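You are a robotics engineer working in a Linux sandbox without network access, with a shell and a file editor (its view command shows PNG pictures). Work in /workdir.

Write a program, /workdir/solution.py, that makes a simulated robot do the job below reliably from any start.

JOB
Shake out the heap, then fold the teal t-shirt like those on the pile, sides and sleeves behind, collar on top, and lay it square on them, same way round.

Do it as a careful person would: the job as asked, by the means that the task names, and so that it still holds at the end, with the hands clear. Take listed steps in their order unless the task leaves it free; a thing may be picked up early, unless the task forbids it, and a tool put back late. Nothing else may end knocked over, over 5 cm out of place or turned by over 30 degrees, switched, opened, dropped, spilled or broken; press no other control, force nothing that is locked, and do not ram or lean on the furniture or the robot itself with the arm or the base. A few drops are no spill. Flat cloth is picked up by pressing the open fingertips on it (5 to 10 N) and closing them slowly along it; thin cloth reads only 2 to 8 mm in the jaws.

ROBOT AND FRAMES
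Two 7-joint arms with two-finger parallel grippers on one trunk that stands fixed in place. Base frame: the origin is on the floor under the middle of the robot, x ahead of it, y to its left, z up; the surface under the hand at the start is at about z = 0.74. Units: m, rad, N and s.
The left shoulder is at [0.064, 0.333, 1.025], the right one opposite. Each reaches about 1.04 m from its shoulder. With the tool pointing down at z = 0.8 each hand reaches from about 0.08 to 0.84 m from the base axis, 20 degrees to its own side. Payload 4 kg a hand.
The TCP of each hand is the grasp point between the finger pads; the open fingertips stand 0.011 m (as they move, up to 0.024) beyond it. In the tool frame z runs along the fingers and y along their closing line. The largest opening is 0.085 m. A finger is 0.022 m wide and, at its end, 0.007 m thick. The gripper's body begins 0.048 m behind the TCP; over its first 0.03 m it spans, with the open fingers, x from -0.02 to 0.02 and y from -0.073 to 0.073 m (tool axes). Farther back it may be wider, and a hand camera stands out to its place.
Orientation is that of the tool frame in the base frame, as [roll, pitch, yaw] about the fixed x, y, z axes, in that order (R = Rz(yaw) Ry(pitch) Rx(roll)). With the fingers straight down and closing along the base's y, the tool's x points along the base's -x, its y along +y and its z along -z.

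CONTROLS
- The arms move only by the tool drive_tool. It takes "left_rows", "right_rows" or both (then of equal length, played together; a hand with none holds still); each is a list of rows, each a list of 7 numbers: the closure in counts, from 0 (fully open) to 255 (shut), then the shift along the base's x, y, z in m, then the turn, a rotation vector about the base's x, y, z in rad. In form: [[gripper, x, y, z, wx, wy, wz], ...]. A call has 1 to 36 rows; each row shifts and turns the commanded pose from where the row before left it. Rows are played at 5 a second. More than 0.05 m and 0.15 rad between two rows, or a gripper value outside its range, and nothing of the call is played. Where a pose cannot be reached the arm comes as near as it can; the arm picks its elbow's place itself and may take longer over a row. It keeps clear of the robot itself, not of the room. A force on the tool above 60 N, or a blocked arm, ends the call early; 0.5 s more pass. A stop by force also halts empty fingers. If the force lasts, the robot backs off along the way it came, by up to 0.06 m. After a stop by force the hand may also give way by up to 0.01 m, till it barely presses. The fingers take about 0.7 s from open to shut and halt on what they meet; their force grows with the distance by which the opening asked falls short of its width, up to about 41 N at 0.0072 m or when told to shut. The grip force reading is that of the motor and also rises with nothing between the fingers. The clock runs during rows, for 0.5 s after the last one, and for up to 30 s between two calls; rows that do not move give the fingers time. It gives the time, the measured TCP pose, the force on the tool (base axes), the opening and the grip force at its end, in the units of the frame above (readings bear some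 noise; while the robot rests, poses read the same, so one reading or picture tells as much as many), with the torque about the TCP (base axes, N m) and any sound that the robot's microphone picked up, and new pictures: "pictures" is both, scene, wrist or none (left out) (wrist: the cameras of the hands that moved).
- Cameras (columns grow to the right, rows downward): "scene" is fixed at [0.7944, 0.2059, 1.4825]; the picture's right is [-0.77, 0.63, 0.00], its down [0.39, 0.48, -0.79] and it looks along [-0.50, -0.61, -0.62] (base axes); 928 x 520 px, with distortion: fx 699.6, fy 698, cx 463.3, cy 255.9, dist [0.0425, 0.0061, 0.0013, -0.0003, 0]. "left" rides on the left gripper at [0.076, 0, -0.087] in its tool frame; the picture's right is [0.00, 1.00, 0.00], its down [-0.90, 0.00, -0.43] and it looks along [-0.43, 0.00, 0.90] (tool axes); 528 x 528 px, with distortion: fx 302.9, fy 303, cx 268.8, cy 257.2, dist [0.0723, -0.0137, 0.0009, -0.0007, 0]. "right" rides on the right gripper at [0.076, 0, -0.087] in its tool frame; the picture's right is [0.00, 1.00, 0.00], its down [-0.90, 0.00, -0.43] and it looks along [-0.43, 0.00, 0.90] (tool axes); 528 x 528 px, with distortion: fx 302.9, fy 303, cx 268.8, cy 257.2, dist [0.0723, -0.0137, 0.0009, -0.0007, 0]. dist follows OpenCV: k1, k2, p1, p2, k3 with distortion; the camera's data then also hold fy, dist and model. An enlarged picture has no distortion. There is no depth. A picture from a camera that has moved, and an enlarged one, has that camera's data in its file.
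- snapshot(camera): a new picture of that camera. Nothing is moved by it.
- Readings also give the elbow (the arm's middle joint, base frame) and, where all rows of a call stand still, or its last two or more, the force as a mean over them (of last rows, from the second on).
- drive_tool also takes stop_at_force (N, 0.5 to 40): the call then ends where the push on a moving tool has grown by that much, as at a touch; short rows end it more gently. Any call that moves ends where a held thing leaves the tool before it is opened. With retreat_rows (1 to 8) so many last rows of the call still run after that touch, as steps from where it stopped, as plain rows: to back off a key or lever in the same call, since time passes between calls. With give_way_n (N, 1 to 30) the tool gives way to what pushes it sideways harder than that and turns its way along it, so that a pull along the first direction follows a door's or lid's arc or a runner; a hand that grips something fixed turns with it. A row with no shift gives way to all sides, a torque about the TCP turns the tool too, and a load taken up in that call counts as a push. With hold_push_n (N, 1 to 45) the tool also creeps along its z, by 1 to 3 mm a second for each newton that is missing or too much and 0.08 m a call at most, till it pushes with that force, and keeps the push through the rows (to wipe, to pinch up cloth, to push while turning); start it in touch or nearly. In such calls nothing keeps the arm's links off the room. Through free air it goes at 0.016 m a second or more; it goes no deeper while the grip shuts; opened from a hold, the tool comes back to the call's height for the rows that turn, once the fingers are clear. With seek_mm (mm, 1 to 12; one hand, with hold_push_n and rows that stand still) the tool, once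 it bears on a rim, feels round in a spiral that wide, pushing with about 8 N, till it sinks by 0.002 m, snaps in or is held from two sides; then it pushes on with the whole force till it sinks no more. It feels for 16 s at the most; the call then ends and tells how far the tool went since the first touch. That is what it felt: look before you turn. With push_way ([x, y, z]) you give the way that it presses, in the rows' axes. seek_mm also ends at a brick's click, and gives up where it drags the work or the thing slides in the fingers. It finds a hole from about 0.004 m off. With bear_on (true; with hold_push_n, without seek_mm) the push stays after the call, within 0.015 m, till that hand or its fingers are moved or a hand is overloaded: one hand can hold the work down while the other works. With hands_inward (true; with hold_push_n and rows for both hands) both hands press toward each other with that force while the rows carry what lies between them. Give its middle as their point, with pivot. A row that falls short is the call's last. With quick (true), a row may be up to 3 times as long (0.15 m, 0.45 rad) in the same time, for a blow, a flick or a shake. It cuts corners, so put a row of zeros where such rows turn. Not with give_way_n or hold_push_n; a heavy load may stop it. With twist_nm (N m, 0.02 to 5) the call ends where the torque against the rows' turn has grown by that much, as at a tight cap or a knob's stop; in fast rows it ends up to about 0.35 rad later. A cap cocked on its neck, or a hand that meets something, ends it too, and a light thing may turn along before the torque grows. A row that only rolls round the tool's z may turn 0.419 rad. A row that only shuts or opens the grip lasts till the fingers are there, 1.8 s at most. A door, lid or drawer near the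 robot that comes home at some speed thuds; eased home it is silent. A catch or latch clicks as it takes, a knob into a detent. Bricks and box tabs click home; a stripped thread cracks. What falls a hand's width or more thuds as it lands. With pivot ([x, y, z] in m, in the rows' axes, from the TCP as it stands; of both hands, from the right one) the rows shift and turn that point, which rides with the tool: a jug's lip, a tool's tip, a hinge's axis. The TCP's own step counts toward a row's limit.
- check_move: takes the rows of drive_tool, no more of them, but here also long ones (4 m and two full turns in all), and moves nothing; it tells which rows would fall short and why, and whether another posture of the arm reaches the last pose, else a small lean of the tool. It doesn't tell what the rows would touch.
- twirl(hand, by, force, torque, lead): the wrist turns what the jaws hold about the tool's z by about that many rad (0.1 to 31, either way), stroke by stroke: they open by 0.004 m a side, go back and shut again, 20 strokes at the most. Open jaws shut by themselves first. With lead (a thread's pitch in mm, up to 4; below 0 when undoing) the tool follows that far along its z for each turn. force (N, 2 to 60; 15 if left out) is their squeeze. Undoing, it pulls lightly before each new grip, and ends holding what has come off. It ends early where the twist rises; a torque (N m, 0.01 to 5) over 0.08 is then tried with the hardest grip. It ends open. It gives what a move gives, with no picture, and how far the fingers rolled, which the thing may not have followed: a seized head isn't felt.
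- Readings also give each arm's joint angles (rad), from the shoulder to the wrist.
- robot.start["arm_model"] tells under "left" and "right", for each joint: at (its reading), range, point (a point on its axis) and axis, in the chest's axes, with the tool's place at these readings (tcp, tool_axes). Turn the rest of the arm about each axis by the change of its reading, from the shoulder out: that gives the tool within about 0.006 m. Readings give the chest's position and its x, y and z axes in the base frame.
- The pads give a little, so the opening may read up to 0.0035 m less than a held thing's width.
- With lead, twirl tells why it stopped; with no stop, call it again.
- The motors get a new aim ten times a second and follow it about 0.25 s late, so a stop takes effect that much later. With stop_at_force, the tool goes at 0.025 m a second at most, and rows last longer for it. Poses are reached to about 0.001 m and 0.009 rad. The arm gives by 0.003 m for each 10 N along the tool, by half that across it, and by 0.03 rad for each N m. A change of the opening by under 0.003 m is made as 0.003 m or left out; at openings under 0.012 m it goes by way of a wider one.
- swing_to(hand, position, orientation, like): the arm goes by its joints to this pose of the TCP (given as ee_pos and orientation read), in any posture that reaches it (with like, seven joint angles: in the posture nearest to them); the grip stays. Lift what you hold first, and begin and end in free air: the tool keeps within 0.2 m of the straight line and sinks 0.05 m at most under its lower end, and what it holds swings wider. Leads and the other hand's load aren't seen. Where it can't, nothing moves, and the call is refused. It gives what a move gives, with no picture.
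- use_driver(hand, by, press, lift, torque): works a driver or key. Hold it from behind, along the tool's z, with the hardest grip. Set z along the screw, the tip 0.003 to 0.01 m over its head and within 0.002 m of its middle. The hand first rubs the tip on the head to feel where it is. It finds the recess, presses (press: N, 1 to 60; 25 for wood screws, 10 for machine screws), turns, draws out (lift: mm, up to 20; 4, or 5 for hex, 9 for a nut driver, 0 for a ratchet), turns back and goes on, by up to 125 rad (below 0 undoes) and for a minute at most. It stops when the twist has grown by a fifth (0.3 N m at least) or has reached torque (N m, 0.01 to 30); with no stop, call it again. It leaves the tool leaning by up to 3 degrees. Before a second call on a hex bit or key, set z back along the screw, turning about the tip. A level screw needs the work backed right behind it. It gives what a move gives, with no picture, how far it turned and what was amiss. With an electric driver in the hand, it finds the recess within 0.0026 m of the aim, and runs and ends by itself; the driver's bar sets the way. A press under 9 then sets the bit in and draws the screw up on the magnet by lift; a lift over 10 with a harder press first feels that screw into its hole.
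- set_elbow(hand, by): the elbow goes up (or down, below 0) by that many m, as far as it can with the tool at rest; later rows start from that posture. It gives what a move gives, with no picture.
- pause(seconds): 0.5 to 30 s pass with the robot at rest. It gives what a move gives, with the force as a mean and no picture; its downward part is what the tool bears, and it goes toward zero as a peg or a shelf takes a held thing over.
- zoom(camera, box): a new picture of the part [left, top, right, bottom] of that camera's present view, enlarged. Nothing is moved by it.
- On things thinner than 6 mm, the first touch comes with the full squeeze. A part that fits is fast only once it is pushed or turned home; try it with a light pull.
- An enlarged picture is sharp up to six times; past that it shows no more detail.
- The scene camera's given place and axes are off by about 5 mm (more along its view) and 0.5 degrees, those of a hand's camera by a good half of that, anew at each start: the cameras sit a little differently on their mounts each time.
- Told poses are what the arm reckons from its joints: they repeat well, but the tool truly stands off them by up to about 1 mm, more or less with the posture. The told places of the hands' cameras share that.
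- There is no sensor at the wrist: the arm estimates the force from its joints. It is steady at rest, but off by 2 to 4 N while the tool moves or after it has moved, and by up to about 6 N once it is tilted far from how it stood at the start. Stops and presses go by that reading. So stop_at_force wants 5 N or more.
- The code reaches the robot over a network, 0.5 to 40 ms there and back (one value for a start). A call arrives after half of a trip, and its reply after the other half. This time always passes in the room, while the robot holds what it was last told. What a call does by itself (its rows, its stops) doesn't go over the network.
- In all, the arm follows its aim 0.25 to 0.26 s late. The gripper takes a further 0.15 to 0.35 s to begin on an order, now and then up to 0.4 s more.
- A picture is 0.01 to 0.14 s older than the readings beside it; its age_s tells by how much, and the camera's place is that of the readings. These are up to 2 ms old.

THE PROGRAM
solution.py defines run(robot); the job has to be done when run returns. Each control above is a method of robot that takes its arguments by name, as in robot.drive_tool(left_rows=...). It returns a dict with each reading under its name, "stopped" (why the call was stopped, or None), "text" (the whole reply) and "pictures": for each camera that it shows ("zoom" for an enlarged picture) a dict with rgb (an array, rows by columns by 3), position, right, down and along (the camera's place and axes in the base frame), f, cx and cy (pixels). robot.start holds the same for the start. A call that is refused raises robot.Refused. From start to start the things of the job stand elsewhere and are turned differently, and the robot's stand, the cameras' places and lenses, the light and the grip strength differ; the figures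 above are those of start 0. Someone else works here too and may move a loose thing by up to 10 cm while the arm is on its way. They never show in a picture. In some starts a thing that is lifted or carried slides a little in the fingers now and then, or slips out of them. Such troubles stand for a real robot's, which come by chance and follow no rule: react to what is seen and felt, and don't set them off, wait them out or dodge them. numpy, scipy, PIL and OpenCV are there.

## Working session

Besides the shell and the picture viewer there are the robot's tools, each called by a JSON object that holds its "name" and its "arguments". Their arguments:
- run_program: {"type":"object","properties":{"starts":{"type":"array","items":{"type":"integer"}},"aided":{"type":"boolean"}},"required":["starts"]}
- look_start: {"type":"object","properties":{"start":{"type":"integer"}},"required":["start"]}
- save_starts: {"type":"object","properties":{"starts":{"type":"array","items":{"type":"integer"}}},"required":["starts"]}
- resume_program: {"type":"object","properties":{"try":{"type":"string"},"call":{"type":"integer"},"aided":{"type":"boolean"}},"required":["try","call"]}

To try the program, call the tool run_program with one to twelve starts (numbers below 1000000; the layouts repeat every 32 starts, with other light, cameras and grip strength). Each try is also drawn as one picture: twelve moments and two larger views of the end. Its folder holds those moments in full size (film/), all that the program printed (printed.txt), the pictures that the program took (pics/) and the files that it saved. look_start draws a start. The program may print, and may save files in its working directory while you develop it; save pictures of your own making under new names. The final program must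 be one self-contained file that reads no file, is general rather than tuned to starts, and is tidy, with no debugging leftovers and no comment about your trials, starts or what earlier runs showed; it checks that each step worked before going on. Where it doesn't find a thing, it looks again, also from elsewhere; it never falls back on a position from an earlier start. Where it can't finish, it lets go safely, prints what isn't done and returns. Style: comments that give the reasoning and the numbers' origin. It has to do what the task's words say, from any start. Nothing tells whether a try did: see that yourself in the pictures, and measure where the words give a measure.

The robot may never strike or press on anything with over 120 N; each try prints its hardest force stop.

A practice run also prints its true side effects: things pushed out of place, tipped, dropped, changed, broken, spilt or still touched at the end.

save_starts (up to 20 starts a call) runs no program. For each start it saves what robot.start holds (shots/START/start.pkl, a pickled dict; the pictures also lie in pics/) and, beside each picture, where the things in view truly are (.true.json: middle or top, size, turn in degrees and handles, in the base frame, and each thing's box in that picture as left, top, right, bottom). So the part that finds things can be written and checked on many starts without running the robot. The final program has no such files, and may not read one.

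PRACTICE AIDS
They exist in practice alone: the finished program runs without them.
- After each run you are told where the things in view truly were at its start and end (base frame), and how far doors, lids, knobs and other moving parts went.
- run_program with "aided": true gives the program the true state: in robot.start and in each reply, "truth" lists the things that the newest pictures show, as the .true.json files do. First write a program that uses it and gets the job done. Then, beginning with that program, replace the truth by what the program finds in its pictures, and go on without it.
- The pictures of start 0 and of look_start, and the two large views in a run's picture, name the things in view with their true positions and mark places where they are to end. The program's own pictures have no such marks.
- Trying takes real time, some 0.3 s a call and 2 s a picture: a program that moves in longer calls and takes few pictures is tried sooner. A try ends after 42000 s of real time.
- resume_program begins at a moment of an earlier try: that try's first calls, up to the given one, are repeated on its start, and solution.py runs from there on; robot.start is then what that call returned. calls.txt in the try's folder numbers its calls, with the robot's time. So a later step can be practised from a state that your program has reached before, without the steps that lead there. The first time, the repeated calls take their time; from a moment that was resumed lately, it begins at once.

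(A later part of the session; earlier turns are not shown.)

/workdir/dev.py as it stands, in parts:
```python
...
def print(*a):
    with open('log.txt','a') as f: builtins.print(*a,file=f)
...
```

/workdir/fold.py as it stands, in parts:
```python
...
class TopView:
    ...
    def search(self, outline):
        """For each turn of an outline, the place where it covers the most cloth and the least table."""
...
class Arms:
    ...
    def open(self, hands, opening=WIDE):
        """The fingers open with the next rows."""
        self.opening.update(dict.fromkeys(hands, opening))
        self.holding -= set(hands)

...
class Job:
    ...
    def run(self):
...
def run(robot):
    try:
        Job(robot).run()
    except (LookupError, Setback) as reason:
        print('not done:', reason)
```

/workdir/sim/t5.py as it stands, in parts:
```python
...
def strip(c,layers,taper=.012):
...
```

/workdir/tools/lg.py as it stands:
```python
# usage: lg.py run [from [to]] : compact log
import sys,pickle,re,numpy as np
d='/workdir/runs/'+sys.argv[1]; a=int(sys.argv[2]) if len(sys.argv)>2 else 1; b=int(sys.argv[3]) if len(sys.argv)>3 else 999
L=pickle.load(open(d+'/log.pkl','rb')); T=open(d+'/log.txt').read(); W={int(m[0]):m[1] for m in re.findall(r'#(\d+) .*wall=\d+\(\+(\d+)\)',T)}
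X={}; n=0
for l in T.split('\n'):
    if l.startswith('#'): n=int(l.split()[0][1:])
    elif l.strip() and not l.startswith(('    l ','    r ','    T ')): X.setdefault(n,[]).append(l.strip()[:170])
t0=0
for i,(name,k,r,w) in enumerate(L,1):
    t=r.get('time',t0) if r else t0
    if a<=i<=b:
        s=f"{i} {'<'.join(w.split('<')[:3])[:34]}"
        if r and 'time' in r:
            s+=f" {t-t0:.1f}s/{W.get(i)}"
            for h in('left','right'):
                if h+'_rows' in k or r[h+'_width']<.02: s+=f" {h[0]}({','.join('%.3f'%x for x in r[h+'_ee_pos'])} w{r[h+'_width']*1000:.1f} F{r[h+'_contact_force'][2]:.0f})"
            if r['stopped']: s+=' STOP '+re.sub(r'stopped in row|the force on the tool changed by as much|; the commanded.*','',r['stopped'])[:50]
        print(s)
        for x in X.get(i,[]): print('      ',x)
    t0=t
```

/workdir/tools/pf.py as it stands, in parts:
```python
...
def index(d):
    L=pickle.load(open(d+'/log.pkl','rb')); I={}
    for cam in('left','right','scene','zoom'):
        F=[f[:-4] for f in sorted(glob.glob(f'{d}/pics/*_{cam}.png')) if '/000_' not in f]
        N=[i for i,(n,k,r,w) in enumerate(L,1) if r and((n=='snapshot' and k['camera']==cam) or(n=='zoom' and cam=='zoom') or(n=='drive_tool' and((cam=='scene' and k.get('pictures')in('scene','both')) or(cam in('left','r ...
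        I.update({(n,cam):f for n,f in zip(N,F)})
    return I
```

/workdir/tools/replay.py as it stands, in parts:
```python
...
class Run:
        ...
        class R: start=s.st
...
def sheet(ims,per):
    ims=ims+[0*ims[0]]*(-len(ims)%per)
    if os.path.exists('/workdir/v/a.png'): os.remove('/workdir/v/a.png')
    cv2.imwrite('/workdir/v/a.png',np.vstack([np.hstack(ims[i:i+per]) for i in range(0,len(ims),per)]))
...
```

```bash
cd /workdir; cat > tools/story.py <<'E'
# usage: story.py batch [starts] : decisions only
import sys,re,glob
for d in sorted(glob.glob(f'/workdir/runs/{sys.argv[1]}_*'),key=lambda d:int(d.split('start')[-1])):
    if sys.argv[2:] and d.split('start')[-1] not in sys.argv[2:]: continue
    print('=====',d.split('/')[-1]); n=w=0; last=None
    for l in open(d+'/log.txt'):
        l=l.rstrip()
        m=re.match(r'#(\d+) \w+\[\d+\] (\S*) .*wall=(\d+).* stop=(.*)',l)
        if m:
            n,w=int(m[1]),int(m[3]); f=[x for x in m[2].split('<') if x in('grasp','take_back','fold_across','fold_onto_pile','lay_again','put_down')]
            f=f[0] if f else None
            if f and f!=last: print(f'  {n} [{w}] -> {f}')
            last=f
            if m[4]!='None' and 'as much as was asked' not in m[4]: print(f'  {n} STOP {m[2][:30]} {m[4][:90]}')
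        elif l.startswith(('    l ','    r ','    T ','variant','  File','Traceback','    ~','    raise','    try','    if ','    self','    arms','    return','    stopped','    reply','    elif','    flaw','    R=','           ')) or not l.strip() or l.startswith('    ') and not l.startswith('    >'): pass
        elif l.startswith('sleeve fit') and float(re.search(r'agreement (\S+)',l)[1])<.4: pass
        else: print(f'  {n} [{w}] {l.strip()[:175]}')
E
python tools/story.py 016
```

```text
===== 016_start96
  10 [103] shirt at [  1.004   0.634 -30.   ], body 0.00, face up False
  11 [114] -> grasp
  25 [2277] tip 0.388 behind
  35 [3508] tip 0.267 behind
  44 [4415] sleeve fit 1 [  0.49  -0.21 -45.27] agreement 0.61 off 0.002 overlap 0.96 ahead 0.161
  62 [6589] spread at [  0.563  -0.258 -73.168]: seams [0.225 0.239] body 1.00 creased 0.035 sleeve 0.91 lenient False
  62 [6589] collar [ 0.228 -0.008] 0.76
  62 [6589] shirt at [  0.555  -0.248 -74.668], body 0.97, face up True
  62 [6589] side -1: holds [[-0.261, -0.191], [0.107, -0.333]]
  63 [6696] -> lay_again
  80 [9300] spread at [  0.561  -0.3   -76.05 ]: seams [0.229 0.241] body 1.00 creased 0.015 sleeve 0.93 lenient False
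  80 [9300] collar [ 0.237 -0.014] 0.77
  81 [9316] -> fold_across
  97 [10801] collar [0.238 0.001] 0.77
  97 [10801] halved at [  0.478  -0.135 -20.33 ]: fold -0.122 seam 0.250 creased 0.000
  98 [10832] -> fold_onto_pile
  114 [12341] on the pile at [ 0.004 -0.005] 1.2: askew 0.010 creased 0.000 0.010 past [(-6, -2), (-3, 2), (13, 29), (-7, 6)]
  114 [12341] FLAW None
  123 [12386] logbot.Abort: no time for another
===== 016_start97
  10 [96] shirt at [  0.884   0.634 -10.   ], body 0.00, face up False
  11 [109] -> grasp
  24 [2349] tip 0.447 behind
  34 [3304] tip 0.507 behind
  43 [4163] sleeve fit 1 [  0.47  -0.26 -41.  ] agreement 0.65 off 0.009 overlap 0.96 ahead 0.141
  61 [6035] spread at [  0.568  -0.393 -81.543]: seams [0.228 0.246] body 0.99 creased 0.000 sleeve 0.86 lenient False
  61 [6035] collar [0.192 0.004] 0.65
  61 [6035] shirt at [  0.553  -0.368 -80.734], body 0.99, face up True
  61 [6035] side -1: holds [[-0.286, -0.227], [0.108, -0.312]]
  62 [6061] -> lay_again
  79 [7969] spread at [  0.549  -0.367 -79.168]: seams [0.231 0.246] body 1.00 creased 0.000 sleeve 0.95 lenient False
  79 [7969] collar [0.227 0.001] 0.81
  80 [7981] -> fold_across
  96 [10198] collar [ 0.229 -0.005] 0.82
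  96 [10198] halved at [  0.467  -0.187 -21.753]: fold -0.110 seam 0.250 creased 0.000
  97 [10232] -> fold_onto_pile
  112 [11589] on the pile at [0.001 0.01 ] 2.7: askew 0.022 creased 0.000 0.009 past [(3, 6), (-8, 3), (7, 25), (-21, -3)]
  112 [11589] FLAW a part of it sticks out
  120 [11617] logbot.Abort: no time for another
===== 016_start98
  10 [98] shirt at [  1.074   0.634 -35.   ], body 0.00, face up False
  11 [108] -> grasp
  25 [2826] tip 0.325 behind
  35 [3926] tip 0.261 behind
  45 [5203] tip 0.381 behind
  54 [6353] sleeve fit 1 [  0.51  -0.15 -44.06] agreement 0.53 off 0.013 overlap 0.95 ahead 0.157
  72 [8749] shirt at [  0.561  -0.223 -74.686], body 0.96, face up True
  72 [8749] side -1: holds [[-0.235, -0.193], [0.103, -0.33]]
  73 [8765] -> lay_again
  90 [10670] spread at [  0.583  -0.243 -80.355]: seams [0.228 0.275] body 0.93 creased 0.062 sleeve 0.92 lenient False
  90 [10670] shirt at [  0.533  -0.198 -74.677], body 0.93, face up True
  90 [10670] spread at [  0.583  -0.243 -80.355]: seams [0.228 0.275] body 0.93 creased 0.062 sleeve 0.92 lenient True
  91 [10677] -> grasp
  106 [11609] tip 0.503 behind
  115 [12411] sleeve fit 1 [  0.48  -0.12 -52.57] agreement 0.55 off 0.003 overlap 0.95 ahead 0.127
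  133 [13920] spread at [  0.587  -0.232 -79.403]: seams [0.231 0.242] body 0.99 creased 0.004 sleeve 0.85 lenient False
  133 [13920] collar [ 0.203 -0.016] 0.65
  133 [13920] shirt at [  0.575  -0.21  -79.269], body 0.97, face up True
  133 [13920] side -1: holds [[-0.202, -0.224], [0.107, -0.338]]
  133 [13920] side 1: holds [[-0.216, 0.204], [0.096, 0.356]]
  134 [13935] -> lay_again
  135 [14027] logbot.Abort: wall time
===== 016_start99
  10 [99] shirt at [  0.114  -0.766 -20.   ], body 0.00, face up False
  11 [110] -> grasp
  25 [2686] tip 0.328 behind
  35 [3840] tip 0.446 behind
  44 [4802] sleeve fit 1 [  0.48  -0.1  -43.91] agreement 0.65 off 0.008 overlap 0.96 ahead 0.146
  62 [7057] spread at [  0.569  -0.227 -83.47 ]: seams [0.236 0.241] body 1.00 creased 0.007 sleeve 0.94 lenient False
  62 [7057] collar [ 0.229 -0.002] 0.79
  63 [7072] -> fold_across
  79 [9232] collar [ 0.235 -0.001] 0.80
  79 [9232] halved at [  0.473  -0.046 -20.686]: fold -0.116 seam 0.245 creased 0.000
  80 [9325] -> fold_onto_pile
  95 [11113] on the pile at [0.001 0.011] -0.4: askew 0.012 creased 0.001 0.021 past [(2, 8), (-8, 2), (11, 19), (-21, -7)]
  95 [11113] FLAW None
  103 [11142] logbot.Abort: no time for another
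===== 016_start103
  10 [115] shirt at [ 0.144 -0.806 30.   ], body 0.00, face up False
  11 [125] -> grasp
  25 [2746] tip 0.391 behind
  35 [3861] tip 0.293 behind
  44 [4853] sleeve fit 1 [  0.44  -0.13 -60.71] agreement 0.66 off 0.006 overlap 0.96 ahead 0.097
  62 [6898] spread at [  0.563  -0.158 -73.964]: seams [0.22  0.224] body 1.00 creased 0.020 sleeve 0.81 lenient False
  62 [6898] collar [ 0.229 -0.009] 0.80
  62 [6898] shirt at [  0.564  -0.148 -74.294], body 0.96, face up True
  62 [6898] side -1: holds [[-0.259, -0.178], [0.108, -0.343]]
  63 [6960] -> lay_again
  80 [9693] shirt at [ 0.692 -0.468 10.259], body 0.41, face up True
  81 [9706] -> grasp
  96 [11119] tip 0.290 behind
  105 [11920] sleeve fit 1 [  0.49  -0.13 -45.45] agreement 0.64 off 0.001 overlap 0.96 ahead 0.143
  123 [13422] shirt at [  0.578  -0.191 -79.356], body 0.98, face up False
  123 [13422] side 1: holds [[-0.342, 0.191], [0.071, 0.345]]
  124 [13437] -> lay_again
  129 [14087] logbot.Abort: wall time
===== 016_start105
  16 [140] shirt at [  0.164  -0.696 -20.   ], body 0.00, face up False
  17 [152] -> grasp
  30 [2639] tip 0.372 behind
  40 [3868] tip 0.307 behind
  49 [4967] sleeve fit 1 [ 4.700e-01 -2.000e-02 -4.334e+01] agreement 0.59 off 0.004 overlap 0.96 ahead 0.137
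  67 [7248] spread at [ 5.6800e-01 -7.1000e-02 -7.6728e+01]: seams [0.228 0.241] body 1.00 creased 0.000 sleeve 0.98 lenient False
  67 [7248] collar [ 0.23  -0.006] 0.78
  68 [7262] -> fold_across
  84 [9206] collar [ 0.238 -0.007] 0.81
  84 [9206] halved at [  0.465   0.068 -22.368]: fold -0.101 seam 0.247 creased 0.015
  85 [9287] -> fold_onto_pile
  100 [11127] on the pile at [-0.008  0.009] 1.3: askew 0.018 creased 0.000 0.002 past [(5, 8), (-6, 5), (-5, 12), (-23, -7)]
  100 [11127] FLAW None
  108 [11162] logbot.Abort: no time for another
===== 016_start106
  10 [116] shirt at [  0.134  -0.616 -25.   ], body 0.00, face up False
  11 [131] -> grasp
  25 [2597] tip 0.327 behind
  36 [3789] tip 0.233 behind
  46 [4996] tip 0.344 behind
  74 [8395] tip 0.453 behind
  83 [10242] sleeve fit -1 [ 0.55  0.1  37.54] agreement 0.50 off 0.045 overlap 0.93 ahead 0.132
  102 [11694] tip 0.301 behind
  120 STOP move<trail<shake_out stopped in row 5 (right hand): the held thing left the tool; the commanded pose is now the
  120 [13340] setback: no cloth in the right hand
  125 [13423] shirt at [  0.307   0.164 133.146], body 0.50, face up False
  126 [13432] -> grasp
  132 [14028] logbot.Abort: wall time
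===== 016_start107
  10 [98] shirt at [ 4.0000e-01 -9.1000e-02 -1.9915e+02], body 0.17, face up False
  11 [110] -> grasp
  24 [2360] tip 0.379 behind
  34 [3477] tip 0.448 behind
  43 [4449] sleeve fit 1 [  0.46  -0.09 -44.44] agreement 0.61 off 0.011 overlap 0.96 ahead 0.133
  61 [6597] spread at [  0.587  -0.218 -77.436]: seams [0.224 0.245] body 0.88 creased 0.002 sleeve 0.56 lenient False
  61 [6597] collar [ 0.145 -0.007] 0.62
  61 [6597] shirt at [  0.552  -0.157 -85.599], body 0.94, face up True
  61 [6597] side -1: holds [[-0.177, -0.221], [0.143, -0.301]]
  61 [6597] side 1: holds [[-0.296, 0.154], [0.087, 0.345]]
  62 [6614] -> lay_again
  79 [8978] shirt at [  0.517  -0.185 -83.682], body 0.94, face up False
  80 [8993] -> grasp
  95 [10722] tip 0.416 behind
  104 [11546] sleeve fit 1 [  0.43  -0.11 -47.88] agreement 0.73 off 0.005 overlap 0.97 ahead 0.097
  122 [12990] shirt at [  0.561  -0.17  -78.468], body 0.93, face up False
  122 [12990] side 1: holds [[-0.239, 0.178], [0.079, 0.348]]
  123 [13005] -> lay_again
  131 [14054] logbot.Abort: wall time
===== 016_start116
  10 [109] shirt at [   0.224   -0.454 -109.773], body 0.00, face up False
  11 [121] -> grasp
  25 [2733] tip 0.382 behind
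  35 [3858] tip 0.438 behind
  54 STOP move<trail<shake_out stopped in row 6 (right hand): the held thing left the tool; the commanded pose is now the
  65 [6775] tip 0.616 behind
  93 [11078] tip 0.412 behind
  102 [11805] sleeve fit 1 [  0.49  -0.09 -43.97] agreement 0.67 off 0.012 overlap 0.97 ahead 0.093
  120 [13470] spread at [  0.578  -0.178 -72.565]: seams [0.222 0.238] body 0.99 creased 0.002 sleeve 0.78 lenient False
  120 [13470] collar [ 0.212 -0.012] 0.71
  121 [13482] -> fold_across
  126 [14033] logbot.Abort: wall time
===== 016_start120
  13 [126] shirt at [ 0.254 -0.786 45.   ], body 0.00, face up False
  14 [137] -> grasp
  28 [2596] tip 0.363 behind
  38 [3759] tip 0.272 behind
  47 [4610] sleeve fit 1 [ 5.400e-01 -4.000e-02 -5.427e+01] agreement 0.60 off 0.038 overlap 0.96 ahead 0.169
  66 [6599] shirt at [ 5.1500e-01 -6.1000e-02 -6.5214e+01], body 0.79, face up True
  67 [6610] -> grasp
  82 [9067] tip 0.266 behind
  91 [10540] sleeve fit 1 [ 3.700e-01 -4.000e-02 -5.337e+01] agreement 0.59 off 0.100 overlap 0.92 ahead 0.006
  110 [11713] tip 0.403 behind
  119 [12563] sleeve fit 1 [ 3.900e-01 -4.000e-02 -5.959e+01] agreement 0.62 off 0.004 overlap 0.94 ahead 0.022
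  130 [14008] logbot.Abort: wall time
===== 016_start123
  10 [97] shirt at [  0.204  -0.796 -70.   ], body 0.00, face up False
  11 [111] -> grasp
  25 [2479] tip 0.398 behind
  35 [3642] tip 0.261 behind
  45 [4972] tip 0.241 behind
  55 [6491] tip 0.306 behind
  64 [7859] sleeve fit 1 [  0.5   -0.08 -52.51] agreement 0.57 off 0.018 overlap 0.95 ahead 0.170
  82 [10188] spread at [  0.546  -0.097 -64.033]: seams [0.204 0.154] body 0.94 creased 0.065 sleeve 0.76 lenient False
  82 [10188] shirt at [  0.519  -0.09  -66.064], body 0.82, face up True
  82 [10188] side -1: holds [[-0.242, -0.097], [0.077, -0.315]]
  82 [10188] side 1: holds [[-0.141, 0.187], [0.078, 0.355]]
  82 [10188] spread at [  0.546  -0.097 -64.033]: seams [0.204 0.154] body 0.94 creased 0.065 sleeve 0.76 lenient True
  83 [10195] -> grasp
  99 [11411] tip 0.280 behind
  108 [12120] sleeve fit 1 [  0.46  -0.08 -49.23] agreement 0.69 off 0.004 overlap 0.97 ahead 0.132
  126 [13737] shirt at [  0.571  -0.149 -77.729], body 0.96, face up False
  126 [13737] side 1: holds [[-0.299, 0.197], [0.076, 0.343]]
  127 [13793] -> lay_again
  130 [14096] logbot.Abort: wall time
===== 016_start127
  16 [146] shirt at [  0.254  -0.796 -50.   ], body 0.00, face up False
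  17 [157] -> grasp
  31 [2507] tip 0.319 behind
  41 [3587] tip 0.445 behind
  50 [4530] sleeve fit -1 [3.000e-01 1.000e-02 9.515e+01] agreement 0.43 off 0.100 overlap 0.72 ahead -0.032
  69 [6460] tip 0.365 behind
  97 [10422] tip 0.445 behind
  106 [11134] sleeve fit 1 [ 4.600e-01  1.000e-02 -4.515e+01] agreement 0.69 off 0.003 overlap 0.97 ahead 0.134
  125 [12386] shirt at [  0.56   -0.088 -82.441], body 0.97, face up False
  125 [12386] side 1: holds [[-0.295, 0.211], [0.059, 0.355]]
  126 [12451] -> lay_again
  142 [13946] spread at [  0.546  -0.125 -84.608]: seams [0.209 0.262] body 0.99 creased 0.033 sleeve 0.68 lenient False
  142 [13946] collar [0.213 0.01 ] 0.76
  142 [13946] shirt at [  0.526  -0.104 -77.274], body 0.96, face up True
  142 [13946] spread at [  0.546  -0.125 -84.608]: seams [0.209 0.262] body 0.99 creased 0.033 sleeve 0.68 lenient True
  143 [13962] -> fold_across
  144 [14049] logbot.Abort: wall time
```

```bash
cd /workdir/tools; python final.py 4 1000 0.795 016_start96:113 016_start97:111 016_start99:94 016_start105:99
```

```text
(no output)
```

View /workdir/v/a.png

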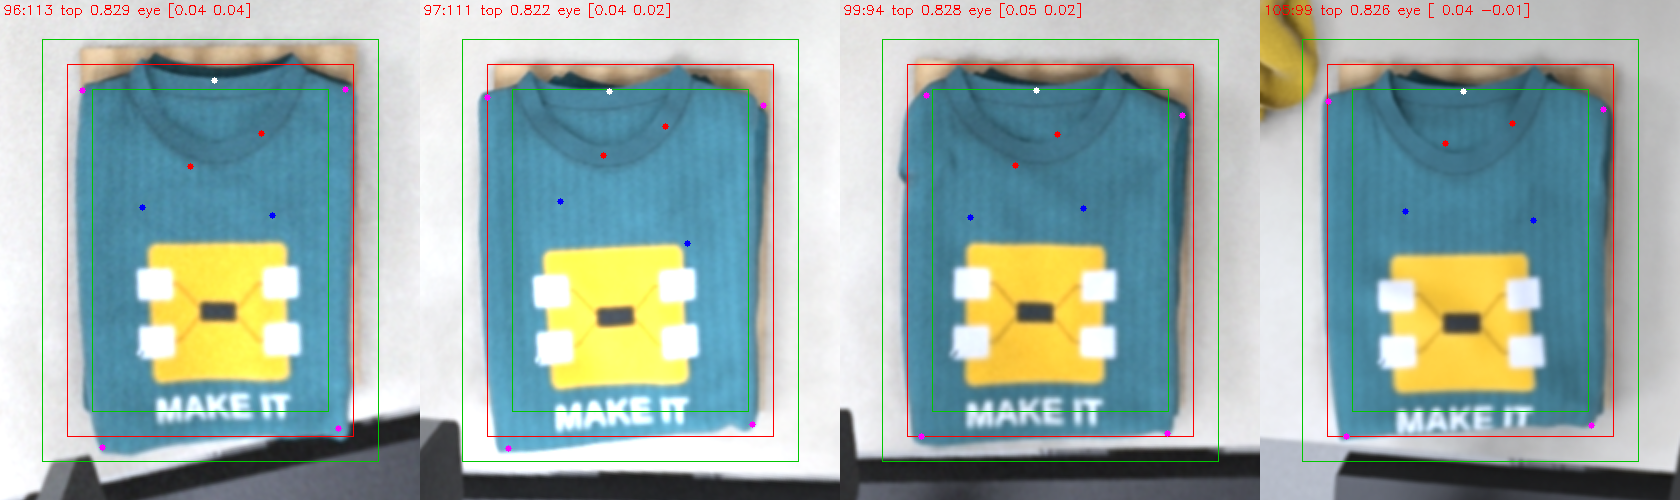

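```bash
cd /workdir/tools; cat pf.py; cat > side.py <<'E'
# usage: side.py run:first_call ... : the inspection pictures after a final look
from replay import *
ims=[]
for a in sys.argv[1:]:
    name,n=a.split(':'); R=Run(name); n=int(n); I=index(R.d)
    for k,cam in sorted(I):
        if n<k<=n+10 and 'inspect' not in '' and R.L[k-1][0] in('zoom','snapshot') and k>n+1:
            im=cv2.imread(I[k,cam]+'.png'); h,w=im.shape[:2]; s=min(h,w); im=cv2.resize(im[(h-s)//2:(h+s)//2,(w-s)//2:(w+s)//2],(380,380),interpolation=cv2.INTER_AREA)
            cv2.putText(im,f'{R.n}:{k}',(3,14),0,.5,(0,0,255),1); ims.append(im)
sheet(ims,5)
E
python side.py 016_start96:113 016_start97:111 016_start99:94 016_start105:99
```

```text
import glob,pickle,functools
@functools.lru_cache(None)
def index(d):
    L=pickle.load(open(d+'/log.pkl','rb')); I={}
    for cam in('left','right','scene','zoom'):
        F=[f[:-4] for f in sorted(glob.glob(f'{d}/pics/*_{cam}.png')) if '/000_' not in f]
        N=[i for i,(n,k,r,w) in enumerate(L,1) if r and((n=='snapshot' and k['camera']==cam) or(n=='zoom' and cam=='zoom') or(n=='drive_tool' and((cam=='scene' and k.get('pictures')in('scene','both')) or(cam in('left','right') and k.get('pictures')in('wrist','both') and cam+'_rows' in k))))]
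        I.update({(n,cam):f for n,f in zip(N,F)})
    return I
```

View /workdir/v/a.png

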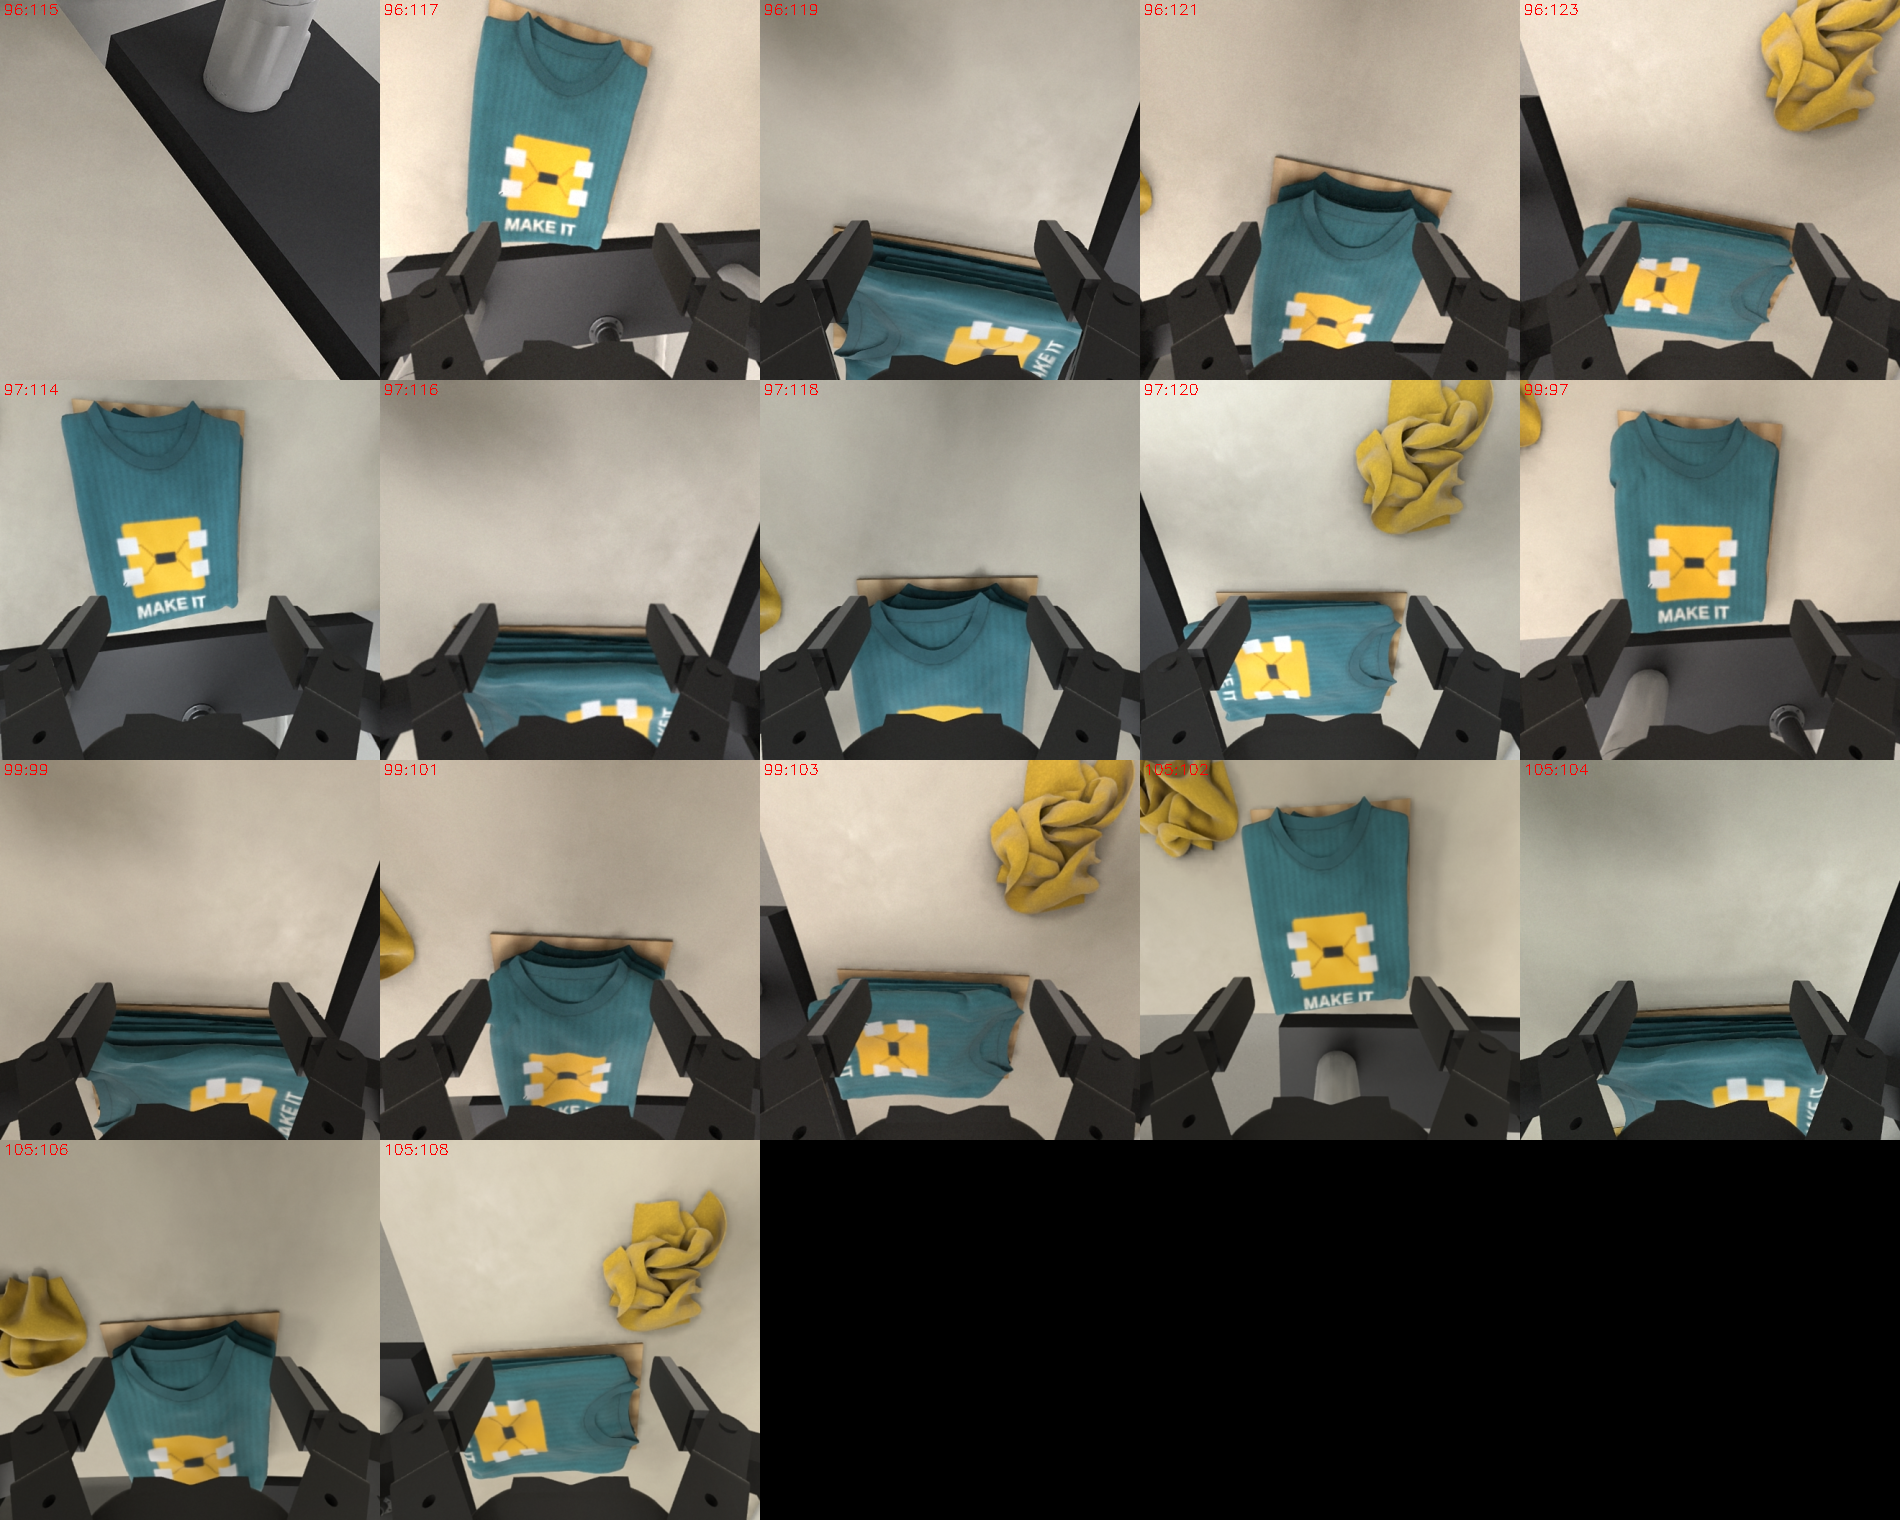

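```bash
cd /workdir/tools; cat t/d.py; python t/d.py 4 016_start96:61,79 016_start97:60,78 016_start98:71,89,132 016_start99:61 016_start103:61,79,122 016_start105:66
```

```text
import sys,time; sys.path.insert(0,'/workdir/tools')
from replay import *
from fold import *
ims=[]
for a in sys.argv[2:]:
    name,calls=a.split(':'); R=Run(name)
    for n in map(int,calls.split(',')):
        J=job(R,n); J.photos=[R.photo(n),R.photo(n+1)]
        view=TopView(J.photos,TABLE+.004); im=image(view); im=np.clip(im*1.25,0,255).astype(np.uint8)
        T=R.truth(n+1)
        for q,c in zip(T['own_corners']+[T['neck']],[(0,0,255)]*2+[(255,0,0)]*2+[(255,255,255)]): cv2.circle(im,px(q),3,c,-1)
        outline(im,J.pile,band(-.12,.27,.153),(0,255,0))
        y=px((0,J.wall))[0]; im=im[40:380,max(y-420,0):y+20]; im=cv2.copyMakeBorder(im,0,0,0,440-im.shape[1],0)
        cv2.putText(im,f'{R.n}:{n}',(3,14),0,.5,(0,255,255),1); ims.append(im)
sheet(ims,int(sys.argv[1]))
```

View /workdir/v/a.png

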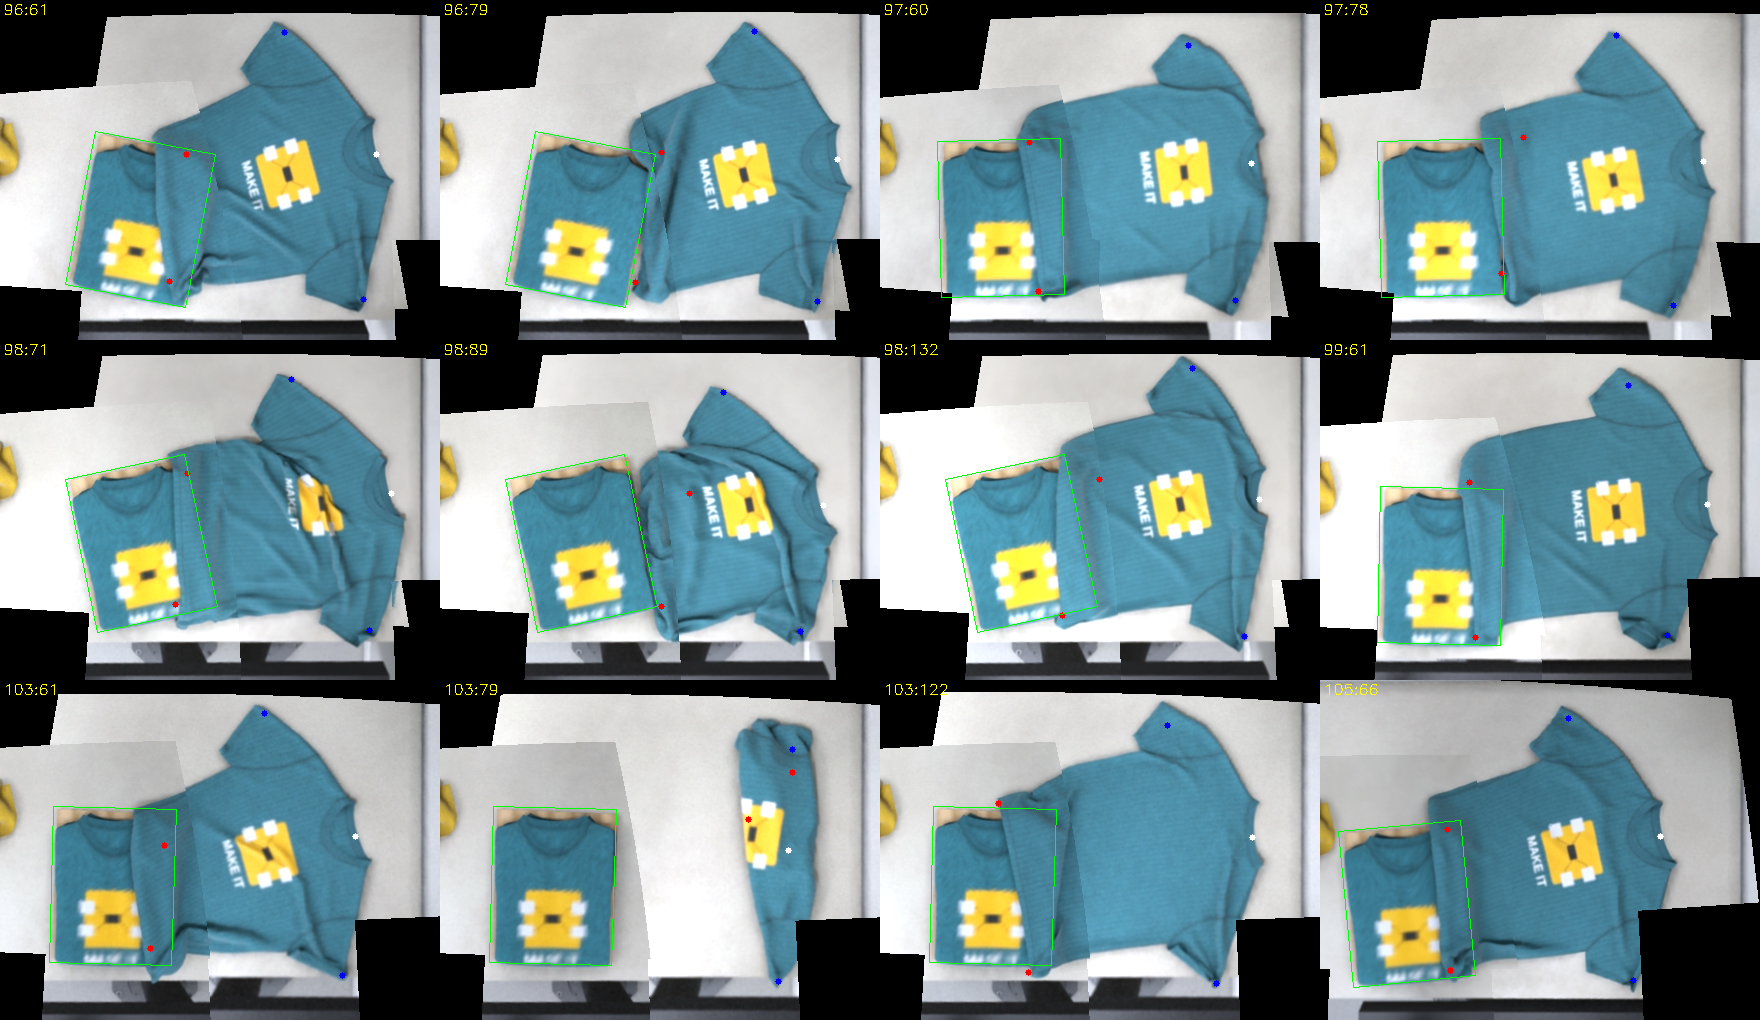

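```bash
cd /workdir/tools; python t/d.py 4 016_start107:60,78,121 016_start116:119 016_start120:65 016_start123:81,125 016_start127:124,141 016_start106:124; python lg.py 016_start103 62 80 | cut -c1-200
```

```text
62 photo<take_photos<look
       spread at [  0.563  -0.158 -73.964]: seams [0.22  0.224] body 1.00 creased 0.020 sleeve 0.81 lenient False
       collar [ 0.229 -0.009] 0.80
       shirt at [  0.564  -0.148 -74.294], body 0.96, face up True
       side -1: holds [[-0.259, -0.178], [0.108, -0.343]]
63 move<pinch<pinch 3.5s/61 l(0.322,0.052,0.814 w34.8 F2) r(0.266,-0.345,0.816 w34.8 F0)
64 pinch<pinch<lay_again 2.3s/218 l(0.323,0.052,0.771 w34.8 F5) r(0.267,-0.345,0.772 w34.8 F1)
65 still<pinch<pinch 1.3s/141 l(0.324,0.052,0.769 w34.8 F7) r(0.267,-0.345,0.768 w35.2 F6)
66 close<pinch<pinch 1.7s/230 l(0.325,0.053,0.769 w13.2 F9) r(0.267,-0.344,0.769 w13.6 F9)
67 close<shut<pinch 1.8s/262 l(0.324,0.053,0.769 w0.8 F8) r(0.267,-0.344,0.769 w5.6 F7)
68 move<lay<lay_flat 2.5s/221 l(0.548,0.060,1.153 w0.8 F0) r(0.516,-0.338,1.154 w4.4 F-2)
69 move<lay<lay_flat 3.2s/215 l(0.799,0.074,1.513 w0.8 F1) r(0.799,-0.330,1.514 w2.8 F-2)
70 move<shake<lay 2.7s/145 l(0.798,0.075,1.514 w0.8 F3) r(0.797,-0.330,1.517 w2.8 F-2)
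71 move<carry<lay 2.1s/179 l(0.941,0.043,1.415 w0.8 F2) r(0.940,-0.329,1.417 w2.8 F-0)
72 move<carry<lay 3.1s/473 l(0.590,0.038,1.113 w0.8 F3) r(0.591,-0.330,1.113 w2.8 F-1)
73 move<carry<lay 2.9s/440 l(0.274,0.038,0.811 w0.8 F2) r(0.278,-0.330,0.811 w2.8 F0)
74 still<release<lay_flat 2.1s/167 l(0.275,0.037,0.811 w34.8 F1) r(0.278,-0.330,0.811 w34.8 F0)
75 move<release<lay_flat 1.0s/6 l(0.274,0.038,0.913 w34.8 F1) r(0.275,-0.330,0.913 w34.8 F-1)
76 move<look<step 2.2s/11 l(0.455,0.229,1.062 w85.2 F2) r(0.528,-0.210,1.063 w85.2 F-1)
77 swing<look<step 2.8s/10
78 swing<look<step 3.2s/12
79 photo<take_photos<look
80 photo<take_photos<look
       shirt at [ 0.692 -0.468 10.259], body 0.41, face up True
```

View /workdir/v/a.png

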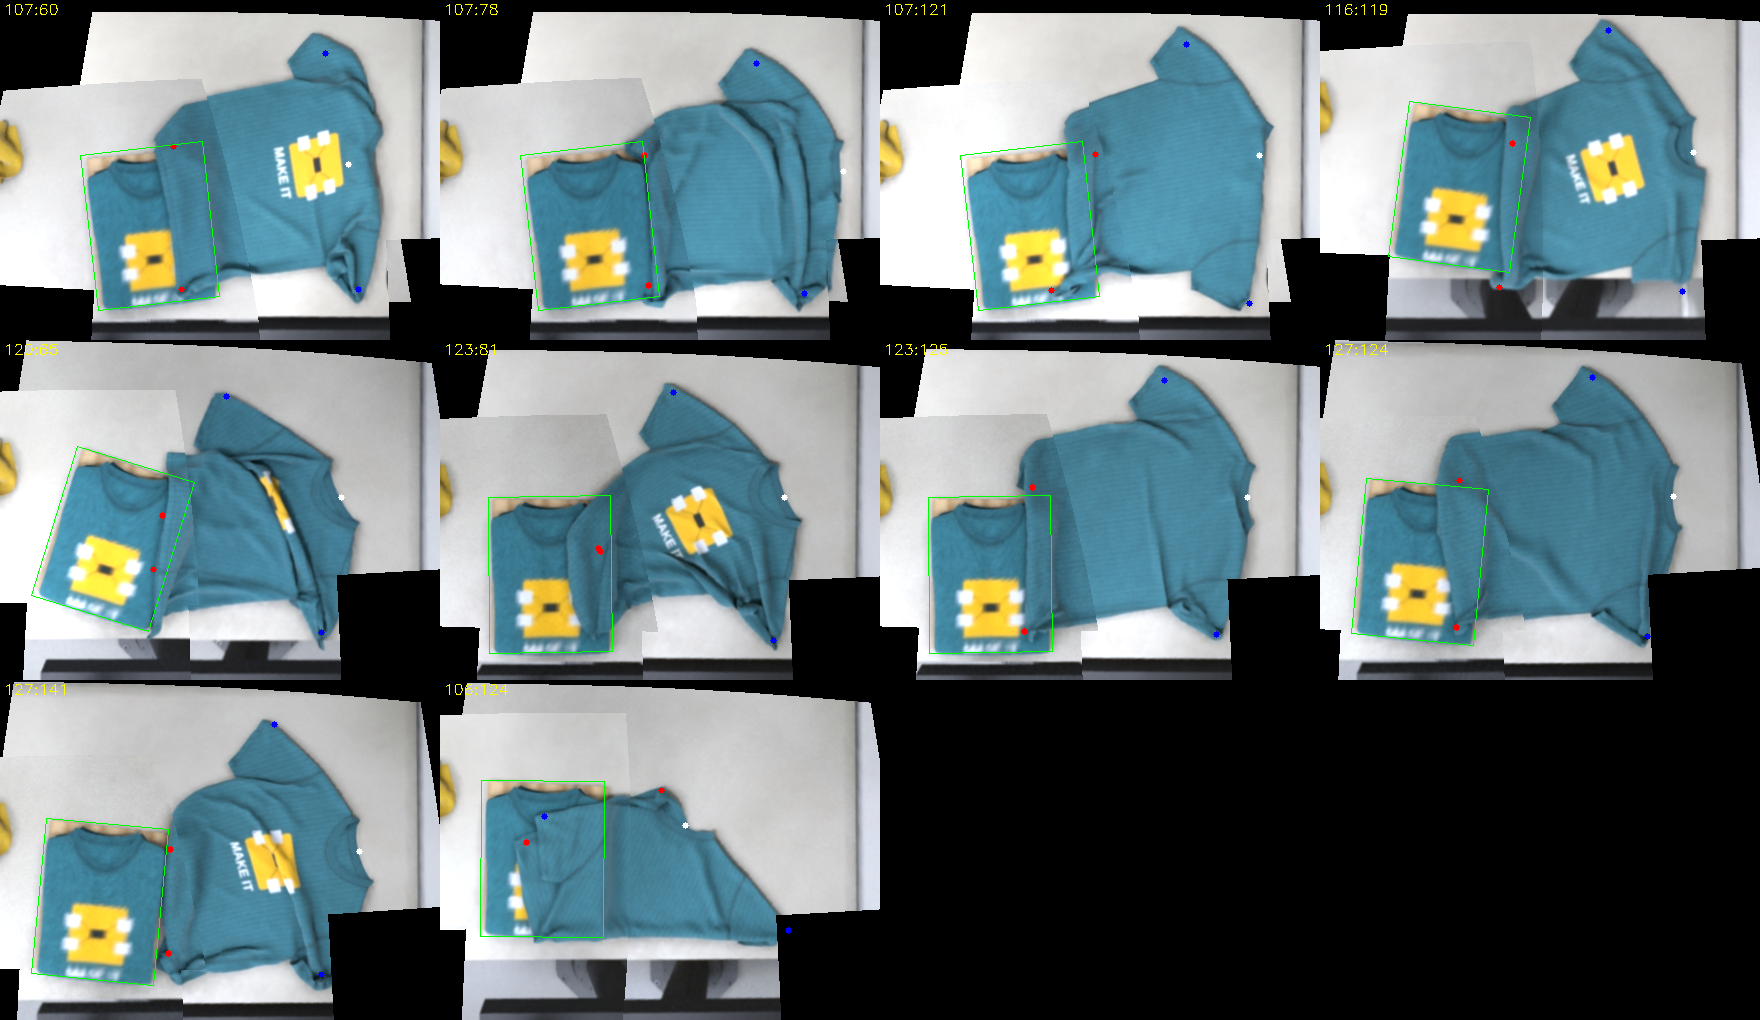

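```bash
cd /workdir/tools; cat t/f.py t/g.py; cat > hangs.py <<'E'
# usage: hangs.py per which run... : scene pictures of each side lay; which = offsets from the shake call
from replay import *
ims=[]; per=int(sys.argv[1]); offs=[int(x) for x in sys.argv[2].split(',')]
for a in sys.argv[3:]:
    name,_,only=a.partition(':'); R=Run(name); I=index(R.d)
    for i,x in enumerate(R.L,1):
        if x[3].startswith('move<shake<lay<lay_flat') and (not only or any(0<int(o)-i<14 for o in only.split(','))):
            for o in offs:
                if (i+o,'scene') in I:
                    im=cv2.imread(I[i+o,'scene']+'.png'); im=cv2.resize(im,(464,260),interpolation=cv2.INTER_AREA); cv2.putText(im,f'{R.n}:{i+o}',(3,14),0,.5,(0,0,255),1); ims.append(im)
                else: ims.append(np.zeros((260,464,3),np.uint8))
sheet(ims,per)
E
python hangs.py 4 0,1,2,3 016_start99:61 016_start105:66 016_start120:65 016_start123:81 016_start107:60 016_start103:79
```

```text
import sys; sys.path.insert(0,'/workdir/tools')
from replay import *
from fold import *
np.set_printoptions(precision=3,suppress=True,linewidth=200)
film=[]
for a in sys.argv[1:]:
    R=Run(a); print('==',a); ns=[]
    for i,x in enumerate(R.L,1):
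        if 'lay_flat' in x[3] and x[2] and ('shake<lay' in x[3] or 'still<release' in x[3] or 'still<open' in x[3]):
            A=R.arms(i); l,r=A.tip('left'),A.tip('right')
            T=R.truth(i); P=np.array(T['own_corners']+[T['neck']])-l
            print(i,x[3][:14],'span %.3f w %.1f %.1f'%(np.linalg.norm((l-r)[:2]),A.state['left_width']*1e3,A.state['right_width']*1e3),' '.join('%s(%.3f %.3f %.3f)'%(n,*q) for n,q in zip(('H0','H1','S0','S1','N'),P)))
            if 'shake<lay' in x[3]: ns.append(i)
    film.append(a+':'+','.join(map(str,ns)))
print(' '.join(film))
import sys; sys.path.insert(0,'/workdir/tools')
from replay import *
from fold import *
ims=[]
for a in sys.argv[2:]:
    name,calls=a.split(':'); R=Run(name)
    for n in map(int,calls.split(',')):
        p=picture(R.d,n,'scene'); im=p['rgb'][...,::-1].copy(); im=cv2.resize(im,None,fx=.62,fy=.62,interpolation=cv2.INTER_AREA)
        cv2.putText(im,f'{R.n}:{n}',(3,14),0,.5,(0,0,255),1); ims.append(im)
sheet(ims,int(sys.argv[1]))
```

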